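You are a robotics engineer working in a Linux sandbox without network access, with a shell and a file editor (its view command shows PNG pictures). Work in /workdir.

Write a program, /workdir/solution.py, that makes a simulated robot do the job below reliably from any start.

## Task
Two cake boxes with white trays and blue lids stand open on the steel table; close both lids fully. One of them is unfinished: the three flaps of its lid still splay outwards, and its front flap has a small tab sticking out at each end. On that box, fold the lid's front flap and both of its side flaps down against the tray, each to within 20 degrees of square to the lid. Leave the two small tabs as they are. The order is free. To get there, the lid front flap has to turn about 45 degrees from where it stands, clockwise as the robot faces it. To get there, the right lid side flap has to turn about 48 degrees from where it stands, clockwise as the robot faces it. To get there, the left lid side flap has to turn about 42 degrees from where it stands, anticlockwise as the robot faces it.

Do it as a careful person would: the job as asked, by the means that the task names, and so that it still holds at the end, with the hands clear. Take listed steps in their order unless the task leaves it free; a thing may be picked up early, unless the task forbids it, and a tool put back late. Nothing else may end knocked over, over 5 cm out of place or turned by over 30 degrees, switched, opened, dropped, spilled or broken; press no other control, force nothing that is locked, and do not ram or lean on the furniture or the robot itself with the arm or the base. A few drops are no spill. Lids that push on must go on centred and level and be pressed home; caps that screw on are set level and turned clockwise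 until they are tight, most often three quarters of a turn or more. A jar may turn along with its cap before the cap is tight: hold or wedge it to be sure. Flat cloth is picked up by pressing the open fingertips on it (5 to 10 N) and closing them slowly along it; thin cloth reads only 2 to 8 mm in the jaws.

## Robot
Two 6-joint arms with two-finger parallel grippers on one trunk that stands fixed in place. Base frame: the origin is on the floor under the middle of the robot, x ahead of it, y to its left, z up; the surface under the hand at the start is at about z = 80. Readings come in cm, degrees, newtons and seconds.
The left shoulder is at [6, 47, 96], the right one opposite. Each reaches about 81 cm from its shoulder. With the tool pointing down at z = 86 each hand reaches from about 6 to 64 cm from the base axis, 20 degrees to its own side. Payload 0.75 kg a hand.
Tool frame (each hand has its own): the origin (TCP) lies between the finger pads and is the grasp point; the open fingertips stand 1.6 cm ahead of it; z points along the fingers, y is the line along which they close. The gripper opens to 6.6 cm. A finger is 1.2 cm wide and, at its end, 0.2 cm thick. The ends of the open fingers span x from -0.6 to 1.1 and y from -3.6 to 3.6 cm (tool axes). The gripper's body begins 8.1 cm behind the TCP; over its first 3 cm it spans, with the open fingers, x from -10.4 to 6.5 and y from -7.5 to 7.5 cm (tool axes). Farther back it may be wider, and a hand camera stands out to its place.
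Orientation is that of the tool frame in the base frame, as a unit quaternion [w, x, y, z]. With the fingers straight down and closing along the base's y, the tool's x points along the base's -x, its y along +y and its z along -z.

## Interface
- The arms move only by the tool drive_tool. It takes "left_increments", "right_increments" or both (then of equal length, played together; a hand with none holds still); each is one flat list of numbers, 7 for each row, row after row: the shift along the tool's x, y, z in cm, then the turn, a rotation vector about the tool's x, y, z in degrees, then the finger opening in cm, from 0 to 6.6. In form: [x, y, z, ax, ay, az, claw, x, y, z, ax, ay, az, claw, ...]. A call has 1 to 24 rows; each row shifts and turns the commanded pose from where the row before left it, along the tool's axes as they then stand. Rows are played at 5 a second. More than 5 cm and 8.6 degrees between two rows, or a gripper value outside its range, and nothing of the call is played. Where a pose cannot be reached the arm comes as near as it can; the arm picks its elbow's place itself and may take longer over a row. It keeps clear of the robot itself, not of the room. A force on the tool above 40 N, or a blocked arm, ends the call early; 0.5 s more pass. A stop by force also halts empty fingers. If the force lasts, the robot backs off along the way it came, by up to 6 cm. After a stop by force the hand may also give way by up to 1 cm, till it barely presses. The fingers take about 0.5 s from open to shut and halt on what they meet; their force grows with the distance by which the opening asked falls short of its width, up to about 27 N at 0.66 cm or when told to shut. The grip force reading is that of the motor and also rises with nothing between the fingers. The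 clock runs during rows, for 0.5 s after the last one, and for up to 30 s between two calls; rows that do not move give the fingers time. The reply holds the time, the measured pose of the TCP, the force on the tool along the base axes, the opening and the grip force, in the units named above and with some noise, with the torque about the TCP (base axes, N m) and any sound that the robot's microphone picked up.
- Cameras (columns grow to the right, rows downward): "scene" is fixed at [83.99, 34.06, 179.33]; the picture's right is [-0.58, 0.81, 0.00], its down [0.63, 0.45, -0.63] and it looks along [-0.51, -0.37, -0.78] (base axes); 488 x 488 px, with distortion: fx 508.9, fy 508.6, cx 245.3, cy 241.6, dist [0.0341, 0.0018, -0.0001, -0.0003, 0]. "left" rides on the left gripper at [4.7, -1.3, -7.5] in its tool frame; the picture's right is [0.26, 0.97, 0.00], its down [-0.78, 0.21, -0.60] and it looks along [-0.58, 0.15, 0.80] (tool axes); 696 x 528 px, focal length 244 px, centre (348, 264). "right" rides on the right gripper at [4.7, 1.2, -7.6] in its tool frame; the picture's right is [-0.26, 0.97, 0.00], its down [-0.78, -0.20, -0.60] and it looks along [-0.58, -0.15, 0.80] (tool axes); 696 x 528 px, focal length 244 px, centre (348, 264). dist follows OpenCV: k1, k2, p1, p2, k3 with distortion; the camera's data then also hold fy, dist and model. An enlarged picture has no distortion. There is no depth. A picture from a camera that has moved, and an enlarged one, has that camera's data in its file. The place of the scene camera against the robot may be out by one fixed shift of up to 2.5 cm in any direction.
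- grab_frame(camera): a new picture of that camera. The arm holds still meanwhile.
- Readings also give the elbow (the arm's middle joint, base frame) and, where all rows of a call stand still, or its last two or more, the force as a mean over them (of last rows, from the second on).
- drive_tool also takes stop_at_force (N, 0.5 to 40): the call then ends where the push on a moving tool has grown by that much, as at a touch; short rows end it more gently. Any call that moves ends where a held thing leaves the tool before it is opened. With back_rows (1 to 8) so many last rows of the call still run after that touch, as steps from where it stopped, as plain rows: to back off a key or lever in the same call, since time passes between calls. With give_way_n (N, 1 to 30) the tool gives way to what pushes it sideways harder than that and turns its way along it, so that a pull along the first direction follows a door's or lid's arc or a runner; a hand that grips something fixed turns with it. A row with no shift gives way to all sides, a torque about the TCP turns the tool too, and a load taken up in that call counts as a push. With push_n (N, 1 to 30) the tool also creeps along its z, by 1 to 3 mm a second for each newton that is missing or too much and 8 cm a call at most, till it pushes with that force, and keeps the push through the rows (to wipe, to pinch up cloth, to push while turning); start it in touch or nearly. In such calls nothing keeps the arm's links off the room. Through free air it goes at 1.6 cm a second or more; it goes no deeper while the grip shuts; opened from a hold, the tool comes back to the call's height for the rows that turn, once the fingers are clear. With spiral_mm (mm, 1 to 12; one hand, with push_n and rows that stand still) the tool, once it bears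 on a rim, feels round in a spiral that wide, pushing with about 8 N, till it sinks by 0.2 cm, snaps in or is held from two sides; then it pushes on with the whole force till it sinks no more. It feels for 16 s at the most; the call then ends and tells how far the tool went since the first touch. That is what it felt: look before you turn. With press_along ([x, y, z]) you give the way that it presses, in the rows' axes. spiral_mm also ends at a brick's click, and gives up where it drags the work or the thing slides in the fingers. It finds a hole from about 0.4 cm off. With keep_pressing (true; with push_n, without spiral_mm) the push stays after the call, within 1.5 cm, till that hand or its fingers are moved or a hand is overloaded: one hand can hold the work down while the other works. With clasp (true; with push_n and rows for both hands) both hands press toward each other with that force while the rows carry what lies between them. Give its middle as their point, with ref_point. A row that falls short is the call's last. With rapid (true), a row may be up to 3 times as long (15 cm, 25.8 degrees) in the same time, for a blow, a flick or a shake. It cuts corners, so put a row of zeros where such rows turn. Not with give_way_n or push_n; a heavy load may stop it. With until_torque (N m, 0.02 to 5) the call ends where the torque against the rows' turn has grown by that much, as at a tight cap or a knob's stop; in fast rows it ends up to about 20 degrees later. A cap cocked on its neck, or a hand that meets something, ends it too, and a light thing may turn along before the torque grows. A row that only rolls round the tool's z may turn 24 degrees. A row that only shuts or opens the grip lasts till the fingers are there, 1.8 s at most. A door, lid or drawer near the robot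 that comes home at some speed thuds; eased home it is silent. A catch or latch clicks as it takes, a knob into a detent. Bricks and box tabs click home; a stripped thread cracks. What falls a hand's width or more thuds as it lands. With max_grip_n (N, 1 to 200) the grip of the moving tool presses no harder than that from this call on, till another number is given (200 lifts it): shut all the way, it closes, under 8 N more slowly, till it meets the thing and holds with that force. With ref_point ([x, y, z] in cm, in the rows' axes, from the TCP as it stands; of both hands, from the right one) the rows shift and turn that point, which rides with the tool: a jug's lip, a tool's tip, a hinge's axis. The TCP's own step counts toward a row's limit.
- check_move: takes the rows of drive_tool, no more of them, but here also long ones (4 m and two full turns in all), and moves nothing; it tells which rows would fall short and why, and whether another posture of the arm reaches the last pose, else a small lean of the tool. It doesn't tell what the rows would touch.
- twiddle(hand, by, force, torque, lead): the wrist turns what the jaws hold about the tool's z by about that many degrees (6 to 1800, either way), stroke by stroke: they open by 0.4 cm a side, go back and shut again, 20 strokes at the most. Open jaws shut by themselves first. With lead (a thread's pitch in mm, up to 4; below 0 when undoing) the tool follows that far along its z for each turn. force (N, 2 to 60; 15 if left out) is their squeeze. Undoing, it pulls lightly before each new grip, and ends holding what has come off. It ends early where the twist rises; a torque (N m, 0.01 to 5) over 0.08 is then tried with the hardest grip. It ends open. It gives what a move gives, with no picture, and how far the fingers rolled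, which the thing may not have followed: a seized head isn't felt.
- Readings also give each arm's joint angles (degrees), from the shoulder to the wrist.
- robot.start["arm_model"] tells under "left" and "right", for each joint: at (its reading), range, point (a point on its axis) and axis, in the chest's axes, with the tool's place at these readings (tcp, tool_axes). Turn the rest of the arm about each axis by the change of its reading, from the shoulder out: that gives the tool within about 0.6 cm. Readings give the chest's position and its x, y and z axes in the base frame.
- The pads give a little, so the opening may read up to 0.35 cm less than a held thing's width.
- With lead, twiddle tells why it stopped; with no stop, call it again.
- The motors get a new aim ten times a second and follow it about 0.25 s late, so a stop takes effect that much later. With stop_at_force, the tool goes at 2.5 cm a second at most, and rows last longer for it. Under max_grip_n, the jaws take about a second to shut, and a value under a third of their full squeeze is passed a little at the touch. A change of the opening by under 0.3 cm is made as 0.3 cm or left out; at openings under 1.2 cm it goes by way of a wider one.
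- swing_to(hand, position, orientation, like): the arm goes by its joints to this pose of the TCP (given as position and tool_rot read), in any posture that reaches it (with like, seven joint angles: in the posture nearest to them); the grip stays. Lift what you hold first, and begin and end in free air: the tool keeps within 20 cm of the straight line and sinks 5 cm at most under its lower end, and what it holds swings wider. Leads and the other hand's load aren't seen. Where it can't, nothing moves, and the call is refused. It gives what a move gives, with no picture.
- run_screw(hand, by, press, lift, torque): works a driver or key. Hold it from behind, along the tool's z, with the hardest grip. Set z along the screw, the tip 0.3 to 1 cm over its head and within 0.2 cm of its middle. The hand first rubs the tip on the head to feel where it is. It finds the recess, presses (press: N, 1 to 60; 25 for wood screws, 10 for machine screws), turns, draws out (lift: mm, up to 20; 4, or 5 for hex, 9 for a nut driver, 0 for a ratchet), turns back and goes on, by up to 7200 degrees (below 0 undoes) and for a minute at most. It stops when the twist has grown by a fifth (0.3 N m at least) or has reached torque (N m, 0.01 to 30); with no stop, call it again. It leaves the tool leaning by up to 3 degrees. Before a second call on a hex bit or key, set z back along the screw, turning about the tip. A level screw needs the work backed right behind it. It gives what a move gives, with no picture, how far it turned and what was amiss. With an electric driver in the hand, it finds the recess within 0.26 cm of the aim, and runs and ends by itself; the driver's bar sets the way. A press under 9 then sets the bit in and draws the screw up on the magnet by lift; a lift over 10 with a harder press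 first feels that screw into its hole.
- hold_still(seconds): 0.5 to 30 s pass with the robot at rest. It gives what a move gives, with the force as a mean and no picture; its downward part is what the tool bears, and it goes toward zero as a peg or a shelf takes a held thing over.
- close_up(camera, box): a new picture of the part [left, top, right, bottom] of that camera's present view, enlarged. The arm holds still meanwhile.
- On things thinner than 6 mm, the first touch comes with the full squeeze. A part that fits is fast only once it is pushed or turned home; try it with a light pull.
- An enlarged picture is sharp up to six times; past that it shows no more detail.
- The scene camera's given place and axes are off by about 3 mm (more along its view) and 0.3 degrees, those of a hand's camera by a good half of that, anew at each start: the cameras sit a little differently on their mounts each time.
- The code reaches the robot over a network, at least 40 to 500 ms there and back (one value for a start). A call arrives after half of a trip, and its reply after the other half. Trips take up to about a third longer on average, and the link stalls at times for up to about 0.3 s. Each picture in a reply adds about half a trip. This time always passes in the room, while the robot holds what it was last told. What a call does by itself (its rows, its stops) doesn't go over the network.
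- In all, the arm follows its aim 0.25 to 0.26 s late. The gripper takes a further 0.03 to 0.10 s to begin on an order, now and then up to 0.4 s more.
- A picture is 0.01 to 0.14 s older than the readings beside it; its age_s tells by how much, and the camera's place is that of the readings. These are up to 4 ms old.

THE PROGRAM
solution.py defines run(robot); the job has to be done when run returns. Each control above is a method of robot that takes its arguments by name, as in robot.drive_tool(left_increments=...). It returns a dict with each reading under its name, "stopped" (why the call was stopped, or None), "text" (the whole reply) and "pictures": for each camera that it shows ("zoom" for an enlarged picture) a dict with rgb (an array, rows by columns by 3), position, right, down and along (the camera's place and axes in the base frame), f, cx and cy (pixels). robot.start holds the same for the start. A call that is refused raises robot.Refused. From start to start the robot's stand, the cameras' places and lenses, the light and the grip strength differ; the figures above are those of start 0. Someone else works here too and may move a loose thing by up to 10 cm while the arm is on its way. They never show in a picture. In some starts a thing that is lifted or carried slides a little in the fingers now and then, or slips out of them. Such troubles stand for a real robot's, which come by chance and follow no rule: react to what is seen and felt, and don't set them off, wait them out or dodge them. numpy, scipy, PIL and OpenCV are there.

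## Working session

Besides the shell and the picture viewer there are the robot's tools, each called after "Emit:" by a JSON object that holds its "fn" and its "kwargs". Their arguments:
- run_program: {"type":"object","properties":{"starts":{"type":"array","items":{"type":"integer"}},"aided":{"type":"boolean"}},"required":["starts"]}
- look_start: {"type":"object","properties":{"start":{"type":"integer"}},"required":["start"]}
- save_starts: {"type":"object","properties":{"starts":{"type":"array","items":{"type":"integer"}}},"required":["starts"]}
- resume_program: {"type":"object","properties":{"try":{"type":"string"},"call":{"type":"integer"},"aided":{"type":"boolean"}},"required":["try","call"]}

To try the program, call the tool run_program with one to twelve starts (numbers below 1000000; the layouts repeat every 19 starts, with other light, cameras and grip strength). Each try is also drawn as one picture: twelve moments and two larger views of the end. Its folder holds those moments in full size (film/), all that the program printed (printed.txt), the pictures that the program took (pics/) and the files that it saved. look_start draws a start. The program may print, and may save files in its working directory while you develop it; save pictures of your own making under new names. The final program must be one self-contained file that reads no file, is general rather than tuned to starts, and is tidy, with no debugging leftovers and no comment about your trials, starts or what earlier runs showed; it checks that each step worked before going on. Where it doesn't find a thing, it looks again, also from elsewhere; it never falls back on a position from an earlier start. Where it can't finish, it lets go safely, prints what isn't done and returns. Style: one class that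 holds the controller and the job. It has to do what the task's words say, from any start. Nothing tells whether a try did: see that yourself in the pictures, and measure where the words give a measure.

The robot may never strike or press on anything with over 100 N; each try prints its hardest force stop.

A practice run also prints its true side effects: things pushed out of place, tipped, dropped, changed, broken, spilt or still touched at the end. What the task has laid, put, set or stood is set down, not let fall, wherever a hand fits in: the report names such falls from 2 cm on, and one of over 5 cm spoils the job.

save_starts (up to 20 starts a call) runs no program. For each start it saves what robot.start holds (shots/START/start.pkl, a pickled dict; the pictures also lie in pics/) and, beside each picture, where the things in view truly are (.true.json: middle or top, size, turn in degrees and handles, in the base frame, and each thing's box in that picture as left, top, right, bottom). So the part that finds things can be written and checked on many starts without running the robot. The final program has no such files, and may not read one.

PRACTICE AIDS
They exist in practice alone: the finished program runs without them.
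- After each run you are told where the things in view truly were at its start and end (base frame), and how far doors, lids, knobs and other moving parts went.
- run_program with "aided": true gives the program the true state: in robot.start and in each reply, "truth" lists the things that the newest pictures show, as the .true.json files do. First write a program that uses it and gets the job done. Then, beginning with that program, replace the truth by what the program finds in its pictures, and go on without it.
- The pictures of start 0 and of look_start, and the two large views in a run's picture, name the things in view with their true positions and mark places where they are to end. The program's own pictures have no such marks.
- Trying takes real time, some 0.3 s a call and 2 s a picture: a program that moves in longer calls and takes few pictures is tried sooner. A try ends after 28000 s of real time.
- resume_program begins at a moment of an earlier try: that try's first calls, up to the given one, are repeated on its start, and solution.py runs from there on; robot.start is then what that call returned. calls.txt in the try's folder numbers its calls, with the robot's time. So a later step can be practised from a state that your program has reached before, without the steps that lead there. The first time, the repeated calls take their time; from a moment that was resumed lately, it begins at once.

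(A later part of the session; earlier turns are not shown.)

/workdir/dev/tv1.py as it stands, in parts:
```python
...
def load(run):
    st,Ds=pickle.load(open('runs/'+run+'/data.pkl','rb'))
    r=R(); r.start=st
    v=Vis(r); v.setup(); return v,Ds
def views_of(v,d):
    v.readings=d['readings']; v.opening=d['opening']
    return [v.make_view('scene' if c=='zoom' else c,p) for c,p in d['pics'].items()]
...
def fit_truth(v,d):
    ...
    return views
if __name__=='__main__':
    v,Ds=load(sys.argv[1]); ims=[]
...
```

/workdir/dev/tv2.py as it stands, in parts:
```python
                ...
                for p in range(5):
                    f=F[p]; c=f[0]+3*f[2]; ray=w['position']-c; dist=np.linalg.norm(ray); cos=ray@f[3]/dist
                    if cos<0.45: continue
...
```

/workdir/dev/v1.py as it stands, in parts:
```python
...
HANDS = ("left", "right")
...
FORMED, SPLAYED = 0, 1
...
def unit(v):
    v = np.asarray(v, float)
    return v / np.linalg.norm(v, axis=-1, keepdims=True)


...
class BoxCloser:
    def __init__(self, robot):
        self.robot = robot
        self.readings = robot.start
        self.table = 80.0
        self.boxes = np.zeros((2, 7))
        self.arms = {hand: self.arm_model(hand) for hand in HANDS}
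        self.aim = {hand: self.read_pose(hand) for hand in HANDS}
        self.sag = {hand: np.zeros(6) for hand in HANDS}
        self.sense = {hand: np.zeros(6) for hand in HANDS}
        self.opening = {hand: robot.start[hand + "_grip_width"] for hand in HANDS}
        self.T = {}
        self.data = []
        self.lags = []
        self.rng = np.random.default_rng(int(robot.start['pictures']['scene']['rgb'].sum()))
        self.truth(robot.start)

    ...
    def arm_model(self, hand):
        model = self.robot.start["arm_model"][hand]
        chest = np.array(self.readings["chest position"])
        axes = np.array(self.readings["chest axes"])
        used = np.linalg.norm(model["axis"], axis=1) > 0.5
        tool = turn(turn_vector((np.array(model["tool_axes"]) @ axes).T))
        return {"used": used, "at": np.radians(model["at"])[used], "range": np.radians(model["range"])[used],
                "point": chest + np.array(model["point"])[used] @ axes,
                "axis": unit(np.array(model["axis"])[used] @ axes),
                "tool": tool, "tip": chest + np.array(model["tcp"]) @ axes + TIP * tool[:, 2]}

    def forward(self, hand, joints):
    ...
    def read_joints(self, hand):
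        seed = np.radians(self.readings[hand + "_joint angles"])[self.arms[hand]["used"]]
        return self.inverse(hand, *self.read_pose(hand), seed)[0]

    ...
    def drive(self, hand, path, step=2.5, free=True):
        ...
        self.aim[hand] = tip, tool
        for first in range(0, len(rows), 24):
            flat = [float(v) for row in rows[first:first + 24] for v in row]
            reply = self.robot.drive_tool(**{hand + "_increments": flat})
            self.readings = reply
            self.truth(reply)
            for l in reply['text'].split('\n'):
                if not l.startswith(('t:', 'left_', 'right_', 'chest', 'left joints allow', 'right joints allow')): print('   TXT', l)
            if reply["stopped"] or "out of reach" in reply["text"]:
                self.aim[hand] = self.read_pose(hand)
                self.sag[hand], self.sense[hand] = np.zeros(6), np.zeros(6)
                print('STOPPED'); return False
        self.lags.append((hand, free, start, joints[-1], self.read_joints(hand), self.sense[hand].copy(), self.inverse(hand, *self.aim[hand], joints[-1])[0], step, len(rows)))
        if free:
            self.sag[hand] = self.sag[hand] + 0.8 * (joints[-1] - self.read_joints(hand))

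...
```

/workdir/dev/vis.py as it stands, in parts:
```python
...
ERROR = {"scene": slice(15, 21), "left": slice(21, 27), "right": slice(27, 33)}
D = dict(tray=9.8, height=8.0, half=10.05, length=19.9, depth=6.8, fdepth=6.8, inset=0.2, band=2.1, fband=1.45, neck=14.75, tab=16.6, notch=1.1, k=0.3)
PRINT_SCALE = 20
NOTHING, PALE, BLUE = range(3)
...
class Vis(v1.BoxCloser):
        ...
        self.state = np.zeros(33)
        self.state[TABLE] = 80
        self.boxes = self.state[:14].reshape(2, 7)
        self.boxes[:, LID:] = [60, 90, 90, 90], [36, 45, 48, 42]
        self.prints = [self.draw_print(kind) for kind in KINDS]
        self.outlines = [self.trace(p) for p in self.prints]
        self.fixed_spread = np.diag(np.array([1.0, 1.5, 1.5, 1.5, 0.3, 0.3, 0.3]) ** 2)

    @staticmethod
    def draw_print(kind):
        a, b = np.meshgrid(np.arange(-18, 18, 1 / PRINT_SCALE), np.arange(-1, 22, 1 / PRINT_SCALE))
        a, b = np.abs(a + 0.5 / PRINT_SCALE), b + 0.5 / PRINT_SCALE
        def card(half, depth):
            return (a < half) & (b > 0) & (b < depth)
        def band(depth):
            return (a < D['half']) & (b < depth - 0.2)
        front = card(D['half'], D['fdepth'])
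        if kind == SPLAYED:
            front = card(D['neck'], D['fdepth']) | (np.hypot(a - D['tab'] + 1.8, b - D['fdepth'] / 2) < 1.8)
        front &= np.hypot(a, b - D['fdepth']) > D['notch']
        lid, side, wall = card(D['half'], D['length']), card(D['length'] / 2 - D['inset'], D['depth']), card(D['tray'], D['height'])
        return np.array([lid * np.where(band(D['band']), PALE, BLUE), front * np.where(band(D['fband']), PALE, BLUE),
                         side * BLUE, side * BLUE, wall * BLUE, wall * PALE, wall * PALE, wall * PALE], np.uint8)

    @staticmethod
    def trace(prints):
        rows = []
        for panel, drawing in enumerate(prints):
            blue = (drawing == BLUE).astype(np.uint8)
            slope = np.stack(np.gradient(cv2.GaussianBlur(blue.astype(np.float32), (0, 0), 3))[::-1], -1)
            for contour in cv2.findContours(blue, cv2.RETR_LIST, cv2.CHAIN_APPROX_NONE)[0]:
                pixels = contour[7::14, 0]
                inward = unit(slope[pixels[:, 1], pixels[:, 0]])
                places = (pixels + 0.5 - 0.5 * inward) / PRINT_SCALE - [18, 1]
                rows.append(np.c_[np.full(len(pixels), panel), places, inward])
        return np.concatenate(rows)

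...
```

View /workdir/m.png

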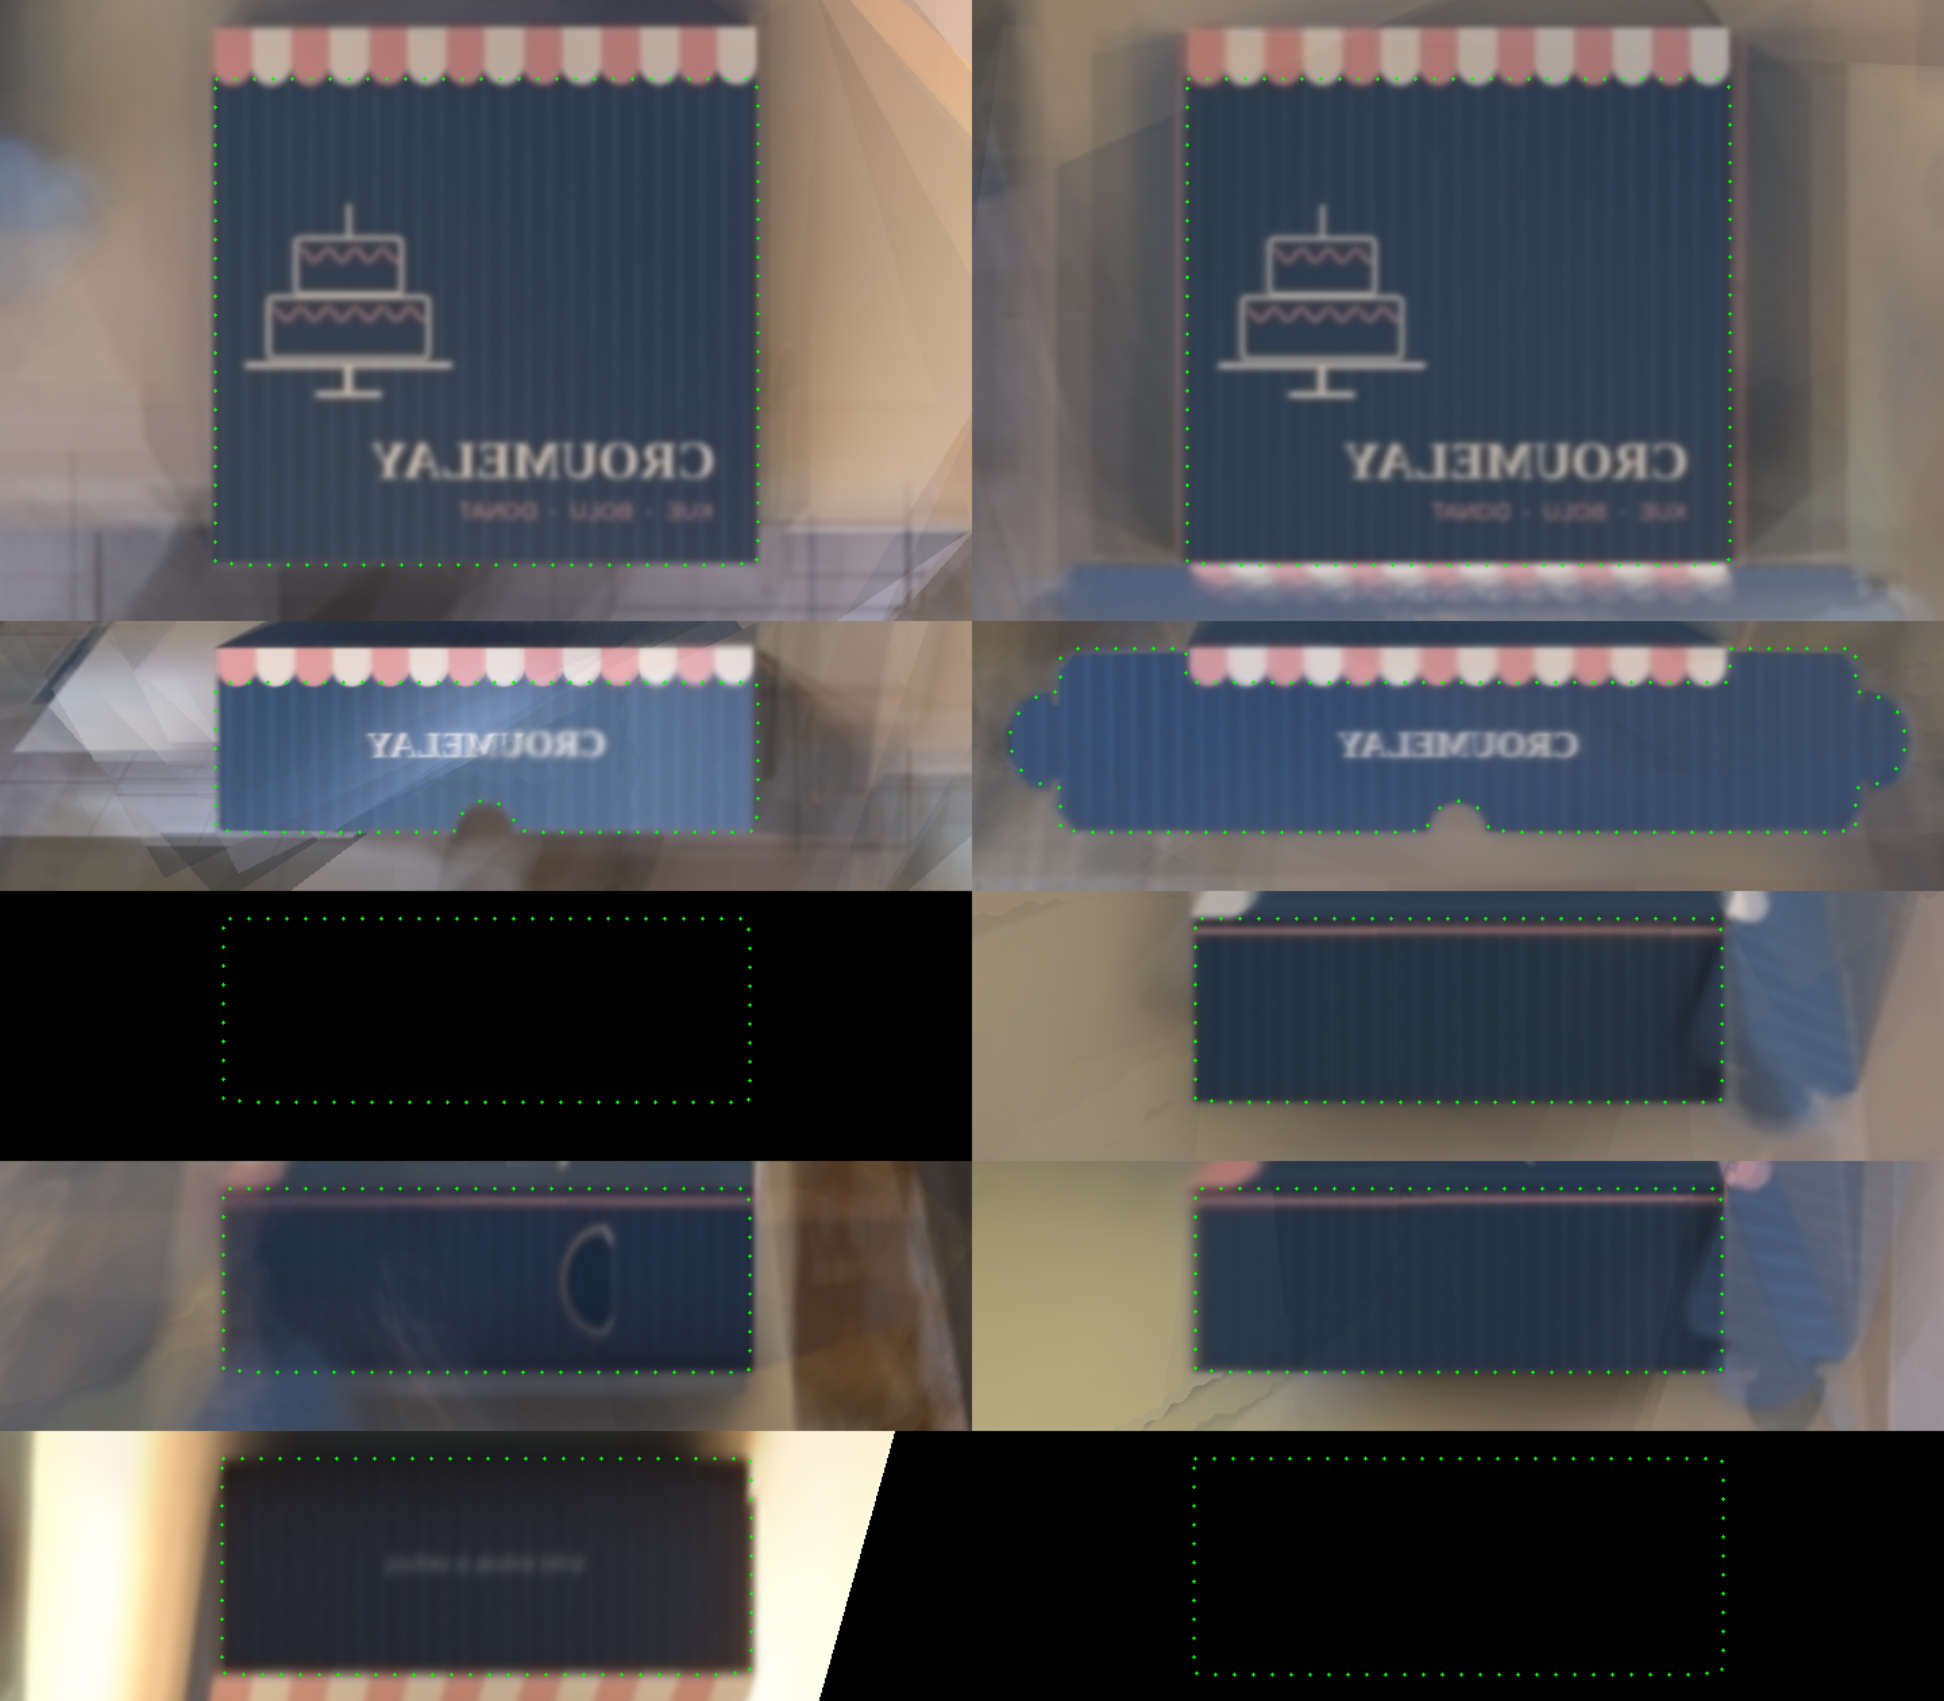

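```bash
cd /workdir && python3 - <<'E'
s=open('dev/vis.py').read()
old=s[s.index("        def band(depth):"):s.index("    @staticmethod\n    def trace")]
new='''        def band(depth):
            radius = D['half'] / 14
            across = a % (2 * radius) - radius
            return (a < D['half']) & (np.hypot(across, np.maximum(0, b - depth + radius)) < radius)
        front = card(D['half'], D['fdepth'])
        if kind == SPLAYED:
            front |= np.hypot(np.maximum(0, a - 14.0), np.maximum(0, np.abs(b - 3.5) - 2.5)) < 0.8
            front |= np.hypot(a - 14.9, b - 3.45) < 1.75
        front &= np.hypot(a, b - D['fdepth']) > D['notch']
        lid, side, wall = card(D['half'], D['length']), card(D['length'] / 2 - D['inset'], D['depth']), card(D['tray'], D['height'])
        side = side * np.where(np.abs(b - 0.42) < 0.13, PALE, BLUE)
        return np.array([lid * np.where(band(D['band']), PALE, BLUE), front * np.where(band(D['fband']), PALE, BLUE),
                         side, side, wall * BLUE, wall * PALE, wall * PALE, wall * PALE], np.uint8)

'''
s=s.replace(old,new).replace("band=2.1, fband=1.45","band=2.14, fband=1.43")
s=s.replace("""            return (a < D['half']) & (np.hypot(across, np.maximum(0, b - depth + radius)) < radius)""","""            return (a < D['half']) & (b < depth - radius + np.sqrt(np.maximum(0, radius ** 2 - across ** 2)))""")
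s=s.replace("inward = unit(slope[pixels[:, 1], pixels[:, 0]])","inward = unit(slope[pixels[:, 1], pixels[:, 0]] + 1e-9)").replace("(0, 0), 3))[::-1]","(0, 0), 2))[::-1]")
open('dev/vis.py','w').write(s)
E
cat > dev/tv3.py <<'E'
import sys; sys.path.insert(0,'dev')
from tv1 import *
out={}
for run in sys.argv[1:]:
    v,Ds=load(run); rec={'left':[],'right':[]}; sc=[]
    for d in Ds:
        views=fit_truth(v,d)
        sup=v.found.sum((0,2))/(v.expected.sum((0,2))+1e-9)
        sc.append(np.r_[v.state[15:21],sup[0]])
        for w in views:
            h=w['name']
            if h=='scene': continue
            q=v.read_joints(h); tip,tool,pts,ax=v.forward(h,q)
            J=np.concatenate([np.cross(ax,tip-pts)*np.pi/180,ax],1).T
            rec[h].append((d['tag'],q,J,v.state[ERROR[h]].copy(),sup[list(ERROR).index(h)],tool))
    out[run]=rec
    print(run,'scene',np.mean(sc,0),'sd',np.std(sc,0))
pickle.dump(out,open('dev/errs.pkl','wb'))
E
python3 dev/tv3.py 008_start0 008_start5 009_start1 009_start2 009_start3 009_start6 009_start7 009_start11
cat > dev/tv4.py <<'E'
import pickle,numpy as np
np.set_printoptions(precision=2,suppress=True,linewidth=200)
out=pickle.load(open('dev/errs.pkl','rb'))
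for run,rec in out.items():
    for h,L in rec.items():
        G=[l for l in L if l[4]>0.75]
        W=np.diag([1,1,1,.5,.5,.5])
        A=np.concatenate([W@l[2] for l in G]); y=np.concatenate([W@l[3] for l in G])
        dq=np.linalg.solve(A.T@A+0.05*np.eye(6),A.T@y)
        E=np.array([l[3] for l in G]); R=np.array([l[3]-l[2]@dq for l in G])
        print(run,h,len(G),len(L),'dq',dq,'rms',np.sqrt((E**2).mean(0)),'res',np.sqrt((R**2).mean(0)))
        if run.endswith('t1') :
            for l in L: print('    ',l[0].ljust(8),'%.2f'%l[4],np.degrees(l[1]).round(),l[3],l[3]-l[2]@dq)
E
python3 dev/tv4.py
```

```text
008_start0 scene [ 0.56  0.66  0.83  0.01 -0.01  0.02  0.96] sd [0.04 0.03 0.08 0.02 0.02 0.01 0.03]
008_start5 scene [-1.04  0.06  1.95  0.1   0.09 -0.1   0.83] sd [0.05 0.05 0.06 0.03 0.04 0.03 0.03]
009_start1 scene [-1.36 -0.56  0.86 -0.02  0.05  0.15  0.94] sd [0.06 0.05 0.11 0.02 0.03 0.02 0.03]
009_start2 scene [ 1.17 -0.41  1.47 -0.01 -0.02  0.06  0.95] sd [0.05 0.05 0.06 0.03 0.02 0.03 0.03]
009_start3 scene [ 1.16  0.55  1.07 -0.   -0.01  0.02  0.94] sd [0.04 0.03 0.05 0.03 0.03 0.02 0.03]
009_start6 scene [0.51 0.99 0.76 0.11 0.03 0.02 0.94] sd [0.08 0.05 0.09 0.03 0.06 0.02 0.01]
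009_start7 scene [ 0.13 -0.93  0.17 -0.01 -0.02  0.11  0.88] sd [0.07 0.08 0.06 0.03 0.03 0.02 0.05]
009_start11 scene [-0.15  0.66  1.03 -0.01  0.04 -0.07  0.92] sd [0.03 0.11 0.14 0.02 0.02 0.02 0.05]
008_start0 left 13 15 dq [ 1.51 -1.03  1.6  -2.14 -4.17  0.18] rms [0.28 0.73 0.26 1.55 4.08 0.76] res [0.24 0.19 0.4  0.38 0.55 0.3 ]
008_start0 right 13 13 dq [ 0.14 -1.63  1.87  0.41 -2.29 -2.56] rms [0.34 0.12 0.29 0.46 2.75 1.91] res [0.14 0.1  0.19 0.2  0.27 0.1 ]
008_start5 left 14 15 dq [ 1.83  0.04  0.34 -4.51 -0.74  3.8 ] rms [0.32 0.2  0.58 2.59 2.65 2.6 ] res [0.15 0.33 0.26 0.32 0.39 0.34]
008_start5 right 13 13 dq [ 0.17  0.61 -0.26 -0.89  0.53 -2.83] rms [0.3  0.15 0.46 2.27 0.95 2.63] res [0.18 0.17 0.21 0.26 0.24 0.16]
009_start1 left 15 15 dq [ 0.22 -0.02  0.54 -0.81 -0.09 -0.71] rms [0.1  0.15 0.42 1.1  0.76 0.62] res [0.13 0.15 0.16 0.17 0.29 0.18]
     survey   0.97 [-35. -40. 101.  41. 116. -38.] [ 0.24 -0.15 -0.19  0.51  0.55 -0.44] [ 0.3  -0.31  0.2   0.01  0.15 -0.09]
     prelid   0.96 [33. 13. 69.  0. 99. -7.] [ 0.07  0.16 -0.03  1.02  0.03 -0.59] [ 0.11 -0.02  0.24  0.11  0.1   0.22]
     lidA-    0.97 [-36. -45. 114.  38. 111. -44.] [ 0.02 -0.04 -0.37  0.25  0.24 -0.67] [ 0.14 -0.18  0.03 -0.29 -0.2  -0.21]
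     lidA     0.98 [-33. -46. 121.  37. 104. -45.] [-0.09 -0.19 -0.34  0.56  0.17 -0.6 ] [ 0.06 -0.32  0.09 -0.05 -0.27 -0.07]
     lidB-    0.94 [50. -2. 81.  3. 65. -2.] [ 0.05 -0.05 -0.45  1.38 -0.82 -0.29] [ 0.03 -0.18 -0.08  0.3  -0.15  0.36]
     lidB     0.96 [49. -3. 89.  4. 60. -4.] [ 0.01  0.2  -0.48  1.09 -0.85 -0.67] [ 0.03  0.05 -0.1   0.01 -0.19  0.07]
     prefold  0.95 [33. 42. 54. 24. 70. 15.] [-0.01 -0.1  -0.14  1.16  0.12 -0.85] [ 0.15 -0.24  0.29  0.24  0.51  0.04]
     left-    0.97 [49. -4. 90.  4. 59. -4.] [-0.02  0.18 -0.55  1.14 -0.96 -0.66] [-0.    0.04 -0.17  0.04 -0.3   0.06]
     left     0.96 [50. -4. 89.  2. 59. -3.] [-0.05  0.18 -0.5   1.15 -1.01 -0.61] [-0.04  0.04 -0.12  0.05 -0.33  0.11]
     prefold  0.96 [51. 41. 58. -0. 42.  0.] [-0.03  0.06 -0.31  1.44 -0.71 -0.53] [ 0.12 -0.04  0.06  0.3  -0.    0.35]
     right-   0.96 [50. -3. 87.  2. 60. -2.] [-0.04  0.22 -0.57  1.15 -1.03 -0.66] [-0.03  0.08 -0.19  0.05 -0.36  0.06]
     right    0.96 [50. -3. 87.  3. 60. -3.] [-0.12  0.17 -0.57  1.17 -1.09 -0.59] [-0.11  0.03 -0.19  0.07 -0.42  0.12]
     prefold  0.94 [ 39.  42.  61.  44.  43. -42.] [-0.1  -0.05 -0.34  1.18 -0.51 -0.91] [ 0.15 -0.13  0.17  0.15  0.17 -0.1 ]
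     front-   0.96 [50. -2. 86.  2. 60. -1.] [-0.1   0.19 -0.5   1.19 -1.02 -0.54] [-0.09  0.06 -0.12  0.07 -0.35  0.16]
     front    0.96 [48.  0. 83.  2. 61. -1.] [-0.17  0.08 -0.46  1.32 -0.96 -0.46] [-0.16 -0.06 -0.08  0.2  -0.33  0.24]
009_start1 right 12 13 dq [ 2.55 -0.12  0.04 -5.97 -1.03  2.29] rms [0.33 0.23 0.26 3.7  3.5  0.82] res [0.14 0.22 0.1  0.33 0.29 0.29]
     survey   0.89 [ 36. -22.  96.   5.  72.  -4.] [ 0.65  0.03  0.05 -3.44 -3.14 -1.36] [ 0.12  0.34 -0.02 -0.41  0.21 -0.28]
     prelid   0.99 [38. 31. 49.  0. 80. -2.] [ 0.13  0.46  0.3  -3.77 -3.9  -0.87] [ 0.09 -0.02  0.09 -0.44  0.13 -0.24]
     lidB-    0.91 [ 38. -25. 103.   4.  66.  -4.] [ 0.44  0.08  0.04 -3.38 -3.69 -1.  ] [-0.07  0.35 -0.07 -0.4  -0.19 -0.39]
     lidB     0.88 [ 37. -26. 109.   5.  61.  -5.] [ 0.25  0.02 -0.02 -3.41 -3.77 -0.44] [-0.19  0.24 -0.12 -0.31 -0.28 -0.32]
     prefold  0.91 [43. 32. 67. -0. 62.  0.] [-0.04  0.54  0.37 -3.27 -4.15  0.95] [ 0.09 -0.14  0.14 -0.25  0.15 -0.32]
     left-    0.90 [ 37. -26. 110.   6.  61.  -5.] [ 0.32  0.03 -0.02 -3.44 -3.75 -0.41] [-0.12  0.26 -0.08 -0.31 -0.26 -0.33]
     left     0.93 [ 35. -30. 114.   8.  62.  -8.] [ 0.34 -0.15 -0.04 -3.58 -3.52 -0.34] [-0.13  0.19 -0.03 -0.27 -0.23 -0.21]
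     prefold  0.95 [ 15.  31.  77.  32.  69. -27.] [-0.43  0.18 -0.71 -5.21 -1.97  1.55] [ 0.09 -0.12  0.25  0.27 -0.64 -0.27]
     right-   0.88 [ 35. -30. 112.   6.  61.  -3.] [ 0.34 -0.04  0.04 -3.6  -3.53 -0.48] [-0.12  0.25 -0.01 -0.4  -0.19 -0.29]
     right    0.89 [ 35. -31. 114.   6.  59.  -2.] [ 0.26 -0.08  0.   -3.51 -3.56 -0.42] [-0.19  0.2  -0.08 -0.33 -0.25 -0.31]
     prefold  0.62 [ 63.  18.  99. -42.  53.  47.] [-0.03  0.23  0.87 -0.33 -5.41  3.74] [ 0.16 -1.44 -0.29 -0.18 -0.55 -0.31]
     front-   0.92 [ 33. -30. 113.  12.  60. -15.] [ 0.19 -0.18 -0.18 -3.67 -3.32 -0.37] [-0.19  0.15 -0.03 -0.23 -0.28 -0.21]
     front    0.91 [ 32. -28. 112.  15.  59. -18.] [ 0.1  -0.12 -0.21 -3.77 -3.16 -0.42] [-0.21  0.16 -0.   -0.25 -0.28 -0.29]
009_start2 left 15 15 dq [-0.19 -0.71  1.08  1.14 -0.81 -0.79] rms [0.31 0.15 0.2  1.06 1.15 0.36] res [0.12 0.08 0.23 0.25 0.96 0.21]
009_start2 right 13 13 dq [ 0.56  0.03  0.23 -1.4   0.13 -1.77] rms [0.1  0.11 0.24 2.   1.43 1.96] res [0.09 0.14 0.11 0.29 0.26 0.06]
009_start3 left 12 14 dq [ 2.88 -0.81  1.37 -5.53 -3.46 -0.9 ] rms [0.5  0.87 0.28 3.19 6.23 1.84] res [0.34 0.2  0.56 0.37 0.79 0.46]
009_start3 right 12 12 dq [ 0.73  0.35 -0.05 -1.73  0.29  3.56] rms [0.16 0.12 0.44 0.84 1.51 2.3 ] res [0.11 0.14 0.15 0.3  0.35 0.1 ]
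009_start6 left 14 15 dq [-1.36  0.16  0.06  3.28  0.39  3.79] rms [0.28 0.32 0.31 3.4  4.11 3.78] res [0.22 0.13 0.17 0.34 0.29 0.21]
009_start6 right 12 13 dq [ 0.77 -1.7   1.7  -0.63 -3.04  1.04] rms [0.33 0.32 0.41 1.23 2.57 1.19] res [0.2  0.13 0.25 0.11 0.29 0.13]
009_start7 left 14 15 dq [-1.5  -0.96  0.74  3.96 -0.42 -1.13] rms [0.36 0.4  0.59 3.06 2.16 0.68] res [0.16 0.27 0.1  0.31 0.18 0.16]
009_start7 right 13 13 dq [ 0.87 -1.56  1.77 -0.17 -3.03  0.61] rms [0.45 0.48 0.38 1.85 2.27 0.76] res [0.2  0.2  0.23 0.5  0.38 0.25]
009_start11 left 14 15 dq [ 1.9  -2.4   2.86 -1.77 -6.41 -0.68] rms [0.37 0.89 0.56 3.3  5.91 1.46] res [0.58 0.35 0.6  0.65 0.69 0.24]
009_start11 right 12 13 dq [-1.87  0.39 -0.39  3.41  1.72  3.12] rms [0.12 0.45 0.41 2.56 5.01 4.01] res [0.18 0.18 0.15 0.19 0.23 0.14]
```

```bash
cd /workdir && cat > dev/an4.py <<'E'
import sys; sys.path.insert(0,'dev')
from tv1 import *
rows={j:[] for j in range(6)}
for run in "008_start0 008_start5 009_start1 009_start2 009_start3 009_start6 009_start7 009_start11".split():
    v,_=load(run); L=pickle.load(open('runs/'+run+'/lags.pkl','rb'))
    for h in HANDS:
        S=[l for l in L if l[0]==h]; out={j:[] for j in range(6)}
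        for a,b in zip(S,S[1:]):
            if not(a[1] and b[1]): continue
            if np.abs(a[4]-b[2]).max()>0.002: continue   # lean between
            tip,tool,pts,ax=v.forward(h,b[4])
            if np.linalg.norm(tip-v.forward(h,a[4])[0])>12: continue
            dl=np.degrees((b[6]-b[4])-(a[6]-a[4])); ds=b[5]-a[5]
            for j in range(6):
                if abs(ds[j])>1.9 and abs(np.degrees(b[4]-a[4])[j])>0.3:
                    out[j].append(dl[j]/ds[j])
                    rows[j].append((dl[j]/ds[j],np.linalg.norm((pts[4]-pts[1])[:2]),np.linalg.norm((tip-pts[1])[:2]),np.linalg.norm((pts[2]-pts[1])[:2]),np.linalg.norm((pts[4]-pts[2])[:2]),np.linalg.norm((tip-pts[4])[:2]),h=='left',ds[j]))
        print(run,h,[('%.2f'%np.median(o) if o else '-',len(o)) for o in out.values()])
for j in range(6):
    R=np.array(rows[j]); y=R[:,0]
    print(j,len(R),'med %.2f sd %.2f'%(np.median(y),y.std()))
    for cols in ([1],[2],[4],[5],[1,5]):
        A=np.c_[np.ones(len(R)),R[:,cols]]; c=np.linalg.lstsq(A,y,rcond=None)[0]
        print('    ',cols,np.round(c,4).tolist(),'res %.3f'%(y-A@c).std())
E
python3 dev/an4.py
```

```text
008_start0 left [('0.18', 3), ('1.04', 6), ('0.36', 5), ('0.01', 4), ('0.09', 6), ('0.05', 7)]
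008_start0 right [('0.15', 4), ('1.36', 3), ('0.52', 16), ('0.01', 9), ('0.22', 10), ('0.13', 17)]
008_start5 left [('0.15', 3), ('1.23', 3), ('0.38', 12), ('0.05', 4), ('0.12', 14), ('0.16', 10)]
008_start5 right [('0.26', 3), ('1.40', 3), ('0.42', 13), ('0.18', 5), ('0.21', 11), ('0.19', 8)]
009_start1 left [('0.11', 5), ('1.01', 2), ('0.30', 11), ('0.19', 5), ('0.25', 7), ('0.14', 8)]
009_start1 right [('0.23', 3), ('1.09', 10), ('0.49', 10), ('-0.01', 11), ('0.24', 9), ('0.12', 16)]
009_start2 left [('0.18', 7), ('1.01', 4), ('0.38', 9), ('0.04', 6), ('0.21', 10), ('0.17', 10)]
009_start2 right [('0.19', 2), ('1.12', 10), ('0.38', 15), ('-0.05', 7), ('0.15', 10), ('0.13', 12)]
009_start3 left [('0.17', 5), ('1.30', 2), ('0.37', 10), ('0.14', 7), ('0.22', 10), ('0.11', 10)]
009_start3 right [('0.13', 6), ('1.17', 9), ('0.48', 10), ('-0.05', 8), ('0.13', 7), ('0.05', 9)]
009_start6 left [('0.12', 4), ('1.10', 4), ('0.45', 9), ('0.01', 7), ('0.26', 11), ('0.23', 11)]
009_start6 right [('0.12', 7), ('1.01', 15), ('0.45', 11), ('0.03', 8), ('0.32', 10), ('0.19', 12)]
009_start7 left [('0.19', 5), ('1.07', 2), ('0.37', 14), ('0.15', 5), ('0.26', 8), ('0.17', 8)]
009_start7 right [('0.17', 4), ('1.10', 11), ('0.37', 11), ('0.06', 9), ('0.22', 7), ('0.12', 15)]
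009_start11 left [('0.22', 5), ('0.86', 4), ('0.41', 9), ('0.18', 4), ('0.10', 9), ('0.17', 10)]
009_start11 right [('0.14', 5), ('1.12', 12), ('0.41', 17), ('-0.05', 13), ('0.15', 12), ('0.06', 16)]
0 71 med 0.17 sd 0.09
     [1] [0.1273, 0.0006] res 0.095
     [2] [0.1176, 0.0008] res 0.094
     [4] [0.1387, 0.0006] res 0.095
     [5] [0.1438, 0.0016] res 0.094
     [1, 5] [0.1401, 0.0001, 0.0015] res 0.094
1 100 med 1.11 sd 0.20
     [1] [0.3006, 0.0174] res 0.152
     [2] [0.3576, 0.0144] res 0.155
     [4] [0.567, 0.0199] res 0.191
     [5] [0.9747, 0.0131] res 0.188
     [1, 5] [0.2888, 0.0184, -0.0031] res 0.151
2 182 med 0.41 sd 0.56
     [1] [1.1064, -0.0119] res 0.549
     [2] [1.1441, -0.0112] res 0.546
     [4] [0.4106, 0.0044] res 0.556
     [5] [0.504, 0.0033] res 0.555
     [1, 5] [1.1925, -0.0175, 0.0189] res 0.545
3 112 med 0.02 sd 0.31
     [1] [-0.4662, 0.0099] res 0.297
     [2] [-0.3196, 0.0059] res 0.301
     [4] [0.1588, -0.0055] res 0.305
     [5] [-0.0241, 0.0027] res 0.305
     [1, 5] [-0.4537, 0.0109, -0.0053] res 0.297
4 151 med 0.18 sd 0.19
     [1] [0.6056, -0.0087] res 0.181
     [2] [0.5803, -0.0072] res 0.178
     [4] [0.5581, -0.0132] res 0.192
     [5] [0.3079, -0.0132] res 0.184
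     [1, 5] [0.5557, -0.0064, -0.0065] res 0.179
5 179 med 0.13 sd 0.26
     [1] [-0.1418, 0.0054] res 0.253
     [2] [0.0114, 0.0019] res 0.256
     [4] [-0.062, 0.0062] res 0.256
     [5] [0.1551, -0.0044] res 0.256
     [1, 5] [-0.1901, 0.0089, -0.0121] res 0.249
```

```bash
cd /workdir && cat > dev/main.py <<'E'
"""Shuts both cake boxes and folds down the three splayed lid flaps of the unfinished one.

A card model of each box is fitted to the blue outlines that the scene camera and the hand cameras see. The same fit
gives the scene camera's shift and the offsets of the arms' joints. Lids and flaps are stroked round their hinges with
shut fingertips; while one hand folds a flap, the other holds the light box down.

Lengths are in cm. Joints are in radians, all other angles in degrees.
"""
from itertools import product
from types import SimpleNamespace

import cv2
import numpy as np
from scipy.ndimage import gaussian_filter1d
from scipy.spatial.transform import Rotation

HANDS = ("left", "right")
CAMERAS = ("scene",) + HANDS
OTHER = {"left": "right", "right": "left"}
UP = np.array([0.0, 0.0, 1.0])

# The estimated state: seven values a box, the table's height, and six errors a camera (shift and turn of the scene
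# camera, joint offsets of an arm). A lid is shut at 0 degrees; a flap is square to its lid at 90.
KINDS = FINISHED, UNFINISHED = 0, 1
X, Y, YAW, LID, FRONT, LEFT, RIGHT = range(7)
BOX = (slice(0, 7), slice(7, 14))
TABLE = 14
ERROR = {"scene": slice(15, 21), "left": slice(21, 27), "right": slice(27, 33)}
STATE_SIZE = 33

STEPS = {(FINISHED, LID): "shut the finished box's lid", (UNFINISHED, LID): "shut the unfinished box's lid",
         (UNFINISHED, LEFT): "fold the left side flap", (UNFINISHED, RIGHT): "fold the right side flap",
         (UNFINISHED, FRONT): "fold the front flap"}
TRIES_A_STEP = 4
LID_SHUT, FLAP_SNUG, FLAP_FOLDED = 2.5, 82, 73

# The box, and the raster on which its panels are drawn (along the hinge, away from the hinge).
TRAY_HALF, TRAY_HEIGHT = 9.8, 8.0
LID_HALF, LID_LENGTH, FLAP_DEPTH, TAB_REACH = 10.05, 19.9, 6.8, 16.65
RASTER_CORNER, RASTER_SIZE, RASTER_SCALE = np.array([-18, -1]), np.array([36, 23]), 20
NOTHING, PALE, BLUE = range(3)
OUTLINE_STEP = 0.7

# The arm, as balls (x, y, z, radius) in the tool's axes about the fingertips, which stand TIP ahead of the TCP.
TIP = 1.5
OPEN, SHUT = 6.6, 0.0
FINGER_BALLS = np.array([[0.25, 0.2, -0.3, 0.65], [0.25, 0.4, -1.3, 0.95], [0.25, 0.7, -2.5, 1.3],
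                         [0.25, 1.0, -3.8, 1.6], [0, 1.6, -5.2, 2.0], [0, 2.3, -6.7, 2.5]])
HAND_BALLS = np.array(
    [[0, 0, -0.3, 0.5], [0, 0, -1.5, 0.9], [0, 0, -3, 1.5], [0, 0, -4.7, 2.2], [0, 0, -6.7, 3.0], [4.7, 0, -10, 2.2],
     [-7, 0, -13, 2.8], [-10, 0, -12.5, 2.8], [-2, 0, -13, 3.2], [0, 0, -17, 3.2], [0, 0, -21.5, 3.5]]
    + [[x, y, -10.3, 2.0] for x in (-2.8, 0.7) for y in (-6, -3, 0, 3, 6)])


def unit(vectors):
    return vectors / (np.linalg.norm(vectors, axis=-1, keepdims=True) + 1e-12)


def turn(vectors):
    return Rotation.from_rotvec(vectors.reshape(-1, 3)).as_matrix().reshape(vectors.shape + (3,))


def turn_vector(matrices):
    return Rotation.from_matrix(matrices.reshape(-1, 3, 3)).as_rotvec().reshape(matrices.shape[:-1])


def cos_sin(degrees):
    return np.cos(np.radians(degrees)), np.sin(np.radians(degrees))


def grid(*values):
    return [column.ravel().astype(float) for column in np.meshgrid(*values)]


def sample(picture, pixels):
    """The picture's values at a table of pixel places."""
    return cv2.remap(picture, pixels.astype(np.float32), None, cv2.INTER_LINEAR, borderMode=cv2.BORDER_REPLICATE)


class Trouble(Exception):
    """A step cannot go on as planned."""


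class BoxCloser:
    def __init__(self, robot):
        self.robot = robot
        self.readings = dict(robot.start)
        self.random = np.random.default_rng(0)
        self.arms = {hand: self.arm_model(hand) for hand in HANDS}
        self.prints = [self.draw_panels(kind) for kind in KINDS]
        self.outlines = [self.trace_outline(panels) for panels in self.prints]

        self.state = np.zeros(STATE_SIZE)
        self.boxes = self.state[:TABLE].reshape(2, 7)
        self.boxes[:, FRONT:] = [90, 90, 90], [90 - 45, 90 - 42, 90 - 48]
        self.state[TABLE] = 80
        self.spread = np.diag(np.r_[np.ones(TABLE), 1.0, [1.5] * 3, [0.3] * 3, np.ones(12)] ** 2)
        for hand in HANDS:
            self.spread[ERROR[hand], ERROR[hand]] = self.joint_spread(hand, 0.9, 6, 3.5)
        self.placed = set()
        self.calibrated = set()

    # ---------------------------------------------------------------- the job

    def run(self):
        tries = dict.fromkeys(STEPS, 0)
        try:
            self.look(["scene"])
            self.survey(KINDS)
            while steps := [step for step in self.open_steps(FLAP_SNUG) if tries[step] < TRIES_A_STEP]:
                kind, part = step = steps[0]
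                tries[step] += 1
                try:
                    if part == LID:
                        self.shut_lid(kind)
                    else:
                        self.fold_flap(part)
                except (Trouble, self.robot.Refused) as trouble:
                    print(f"Broke off a try to {STEPS[step]}: {trouble}.")
                    self.withdraw()
                self.survey([kind])
        except (Trouble, self.robot.Refused) as trouble:
            print(f"Had to stop: {trouble}.")
            self.withdraw()
        undone = [name for step, name in STEPS.items() if not self.is_done(step, FLAP_FOLDED)]
        print("Not done: " + "; ".join(undone) + "." if undone else "Both lids are shut and the flaps are folded.")

    def is_done(self, step, folded):
        kind, part = step
        angle = self.boxes[kind, part]
        return kind in self.placed and (angle < LID_SHUT if part == LID else angle > folded)

    def open_steps(self, folded):
        """The steps that are left and can be taken now: flaps are folded against the tray, so only on a shut lid."""
        return [(kind, part) for kind, part in STEPS
                if not self.is_done((kind, part), folded) and (part == LID or self.is_done((kind, LID), folded))]

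    def shut_lid(self, kind):
        hand, path = self.plan_lid(kind)
        (_, *stroke, home, away), = self.approach(kind, {hand: path})
        self.drive(hand, stroke, 0.7)
        self.drive(hand, [home], 0.15)
        self.press_lid(hand, keep=False)
        self.lift_off(hand, away)

    def fold_flap(self, flap):
        hand, path, hold = self.plan_fold(flap)
        holder = OTHER[hand]
        (above, near, _), (_, beside, *stroke, home, out, away) = self.approach(UNFINISHED, {holder: hold, hand: path})
        self.drive(holder, [near], 1.5)
        self.press_lid(holder, keep=True)
        self.drive(hand, [beside], 1.5)
        self.settle(hand, beside)
        for joints in stroke:
            self.drive(hand, [joints], 0.6)
        self.drive(hand, [home], 0.15, free=False)
        self.drive(hand, [out, away], 1.2)
        self.lift_off(holder, above)

    def approach(self, kind, paths):
        """Brings the hands to where their paths begin, looks once more, and gives the paths as that look puts them."""
        for hand, path in paths.items():
            self.travel(hand, path[0], SHUT)
            self.settle(hand, path[0])
        planned = self.state.copy()
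        if kind not in self.look(["scene", *paths], angles_changed=False) or not self.calibrated >= set(paths):
            raise Trouble("the box is not where it was seen")
        if np.linalg.norm(self.corners(self.state, kind) - self.corners(planned, kind), axis=1).max() > 2.5:
            raise Trouble("the box has been moved")
        rot = turn(np.radians(self.boxes[kind, YAW] - planned[BOX[kind]][YAW]) * UP)
        moved = []
        for hand, path in paths.items():
            tips, tools, _, _ = self.forward(hand, path)
            tips = self.foot(self.state, kind) + (tips - self.foot(planned, kind)) @ rot.T
            moved.append(self.inverse(hand, tips, rot @ tools, path)[0])
        return moved

    def survey(self, kinds):
        """Takes the hands clear and looks, from other places if need be, until these boxes are seen."""
        for detour, spot in ((0, (45, 22)), (25, (52, 8)), (-25, (38, 30)), (10, (42, 0)), (-10, (58, 20))):
            for hand in reversed(HANDS):
                self.go_to_view(hand, kinds, detour, spot)
            if self.look(CAMERAS) >= set(kinds) and self.placed == set(KINDS):
                return
        raise Trouble("a box is nowhere to be seen")

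    def go_to_view(self, hand, kinds, detour, spot):
        """Points a hand's camera at the nearest of these boxes or, while a box is missing, at a spot of the table."""
        side = 1 if hand == "left" else -1
        if self.placed == set(KINDS):
            kind = min(kinds if UNFINISHED in kinds else KINDS, key=lambda k: -side * self.boxes[k, Y])
            corners = self.corners(self.state, kind)
            target, yaw = (corners.min(0) + corners.max(0)) / 2 + 2 * UP, self.boxes[kind, YAW]
        else:
            target, yaw = np.array([spot[0], side * spot[1], self.state[TABLE] + 16]), 0
        try:
            self.travel(hand, self.plan_view(hand, target, yaw - side * 50 + detour), OPEN)
        except Trouble as trouble:
            print(f"The {hand} hand looks from where it is: {trouble}.")

    # ---------------------------------------------------------------- the box model

    @staticmethod
    def draw_panels(kind):
        """Rasters of the outer faces: lid, front, left and right flap, then the back, front, left and right wall."""
        along, away = np.meshgrid(*((np.arange(size * RASTER_SCALE) + 0.5) / RASTER_SCALE + corner
                                    for size, corner in zip(RASTER_SIZE, RASTER_CORNER)))
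        along = np.abs(along)

        def card(half, depth):
            return (along < half) & (away > 0) & (away < depth)

        def scalloped(depth):
            radius = LID_HALF / 14
            bulge = np.sqrt(np.maximum(0, radius ** 2 - (along % (2 * radius) - radius) ** 2))
            return np.where((along < LID_HALF) & (away < depth - radius + bulge), PALE, BLUE)

        front = card(LID_HALF, FLAP_DEPTH)
        if kind == UNFINISHED:
            front |= np.hypot(np.maximum(0, along - 14), np.maximum(0, np.abs(away - 3.5) - 2.5)) < 0.8
            front |= np.hypot(along - TAB_REACH + 1.75, away - 3.45) < 1.75
        front &= np.hypot(along, away - FLAP_DEPTH) > 1.1
        side = card(LID_LENGTH / 2 - 0.2, FLAP_DEPTH) * np.where(np.abs(away - 0.42) < 0.13, PALE, BLUE)
        wall = card(TRAY_HALF, TRAY_HEIGHT)
        return np.array([card(LID_HALF, LID_LENGTH) * scalloped(2.14), front * scalloped(1.43), side, side,
                         wall * BLUE, wall * PALE, wall * PALE, wall * PALE], np.uint8)

    @staticmethod
    def trace_outline(panels):
        """Points round the blue areas; a row holds the panel, the place on it and the way into the blue."""
        rows, step = [], round(OUTLINE_STEP * RASTER_SCALE)
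        for panel, raster in enumerate(panels):
            blue = (raster == BLUE).astype(np.uint8)
            slope = np.stack(np.gradient(cv2.GaussianBlur(blue.astype(np.float32), (0, 0), 2))[::-1], -1)
            for contour in cv2.findContours(blue, cv2.RETR_LIST, cv2.CHAIN_APPROX_NONE)[0]:
                cells = contour[step // 2::step, 0]
                inward = unit(slope[cells[:, 1], cells[:, 0]])
                places = (cells + 0.5 - 0.5 * inward) / RASTER_SCALE + RASTER_CORNER
                rows.append(np.c_[np.full(len(cells), panel), places, inward])
        return np.concatenate(rows)

    @staticmethod
    def foot(state, kind):
        return np.r_[state[BOX[kind]][[X, Y]], state[TABLE]]

    def frames(self, state, kind):
        """For each panel: the middle of its hinge, the ways along and away from the hinge, and the outward normal."""
        box, foot = state[BOX[kind]], self.foot(state, kind)
        c, s = cos_sin(box[YAW])
        back, left = np.array([c, s, 0]), np.array([-s, c, 0])
        hinge = foot + TRAY_HALF * back + TRAY_HEIGHT * UP
        c, s = cos_sin(box[LID])
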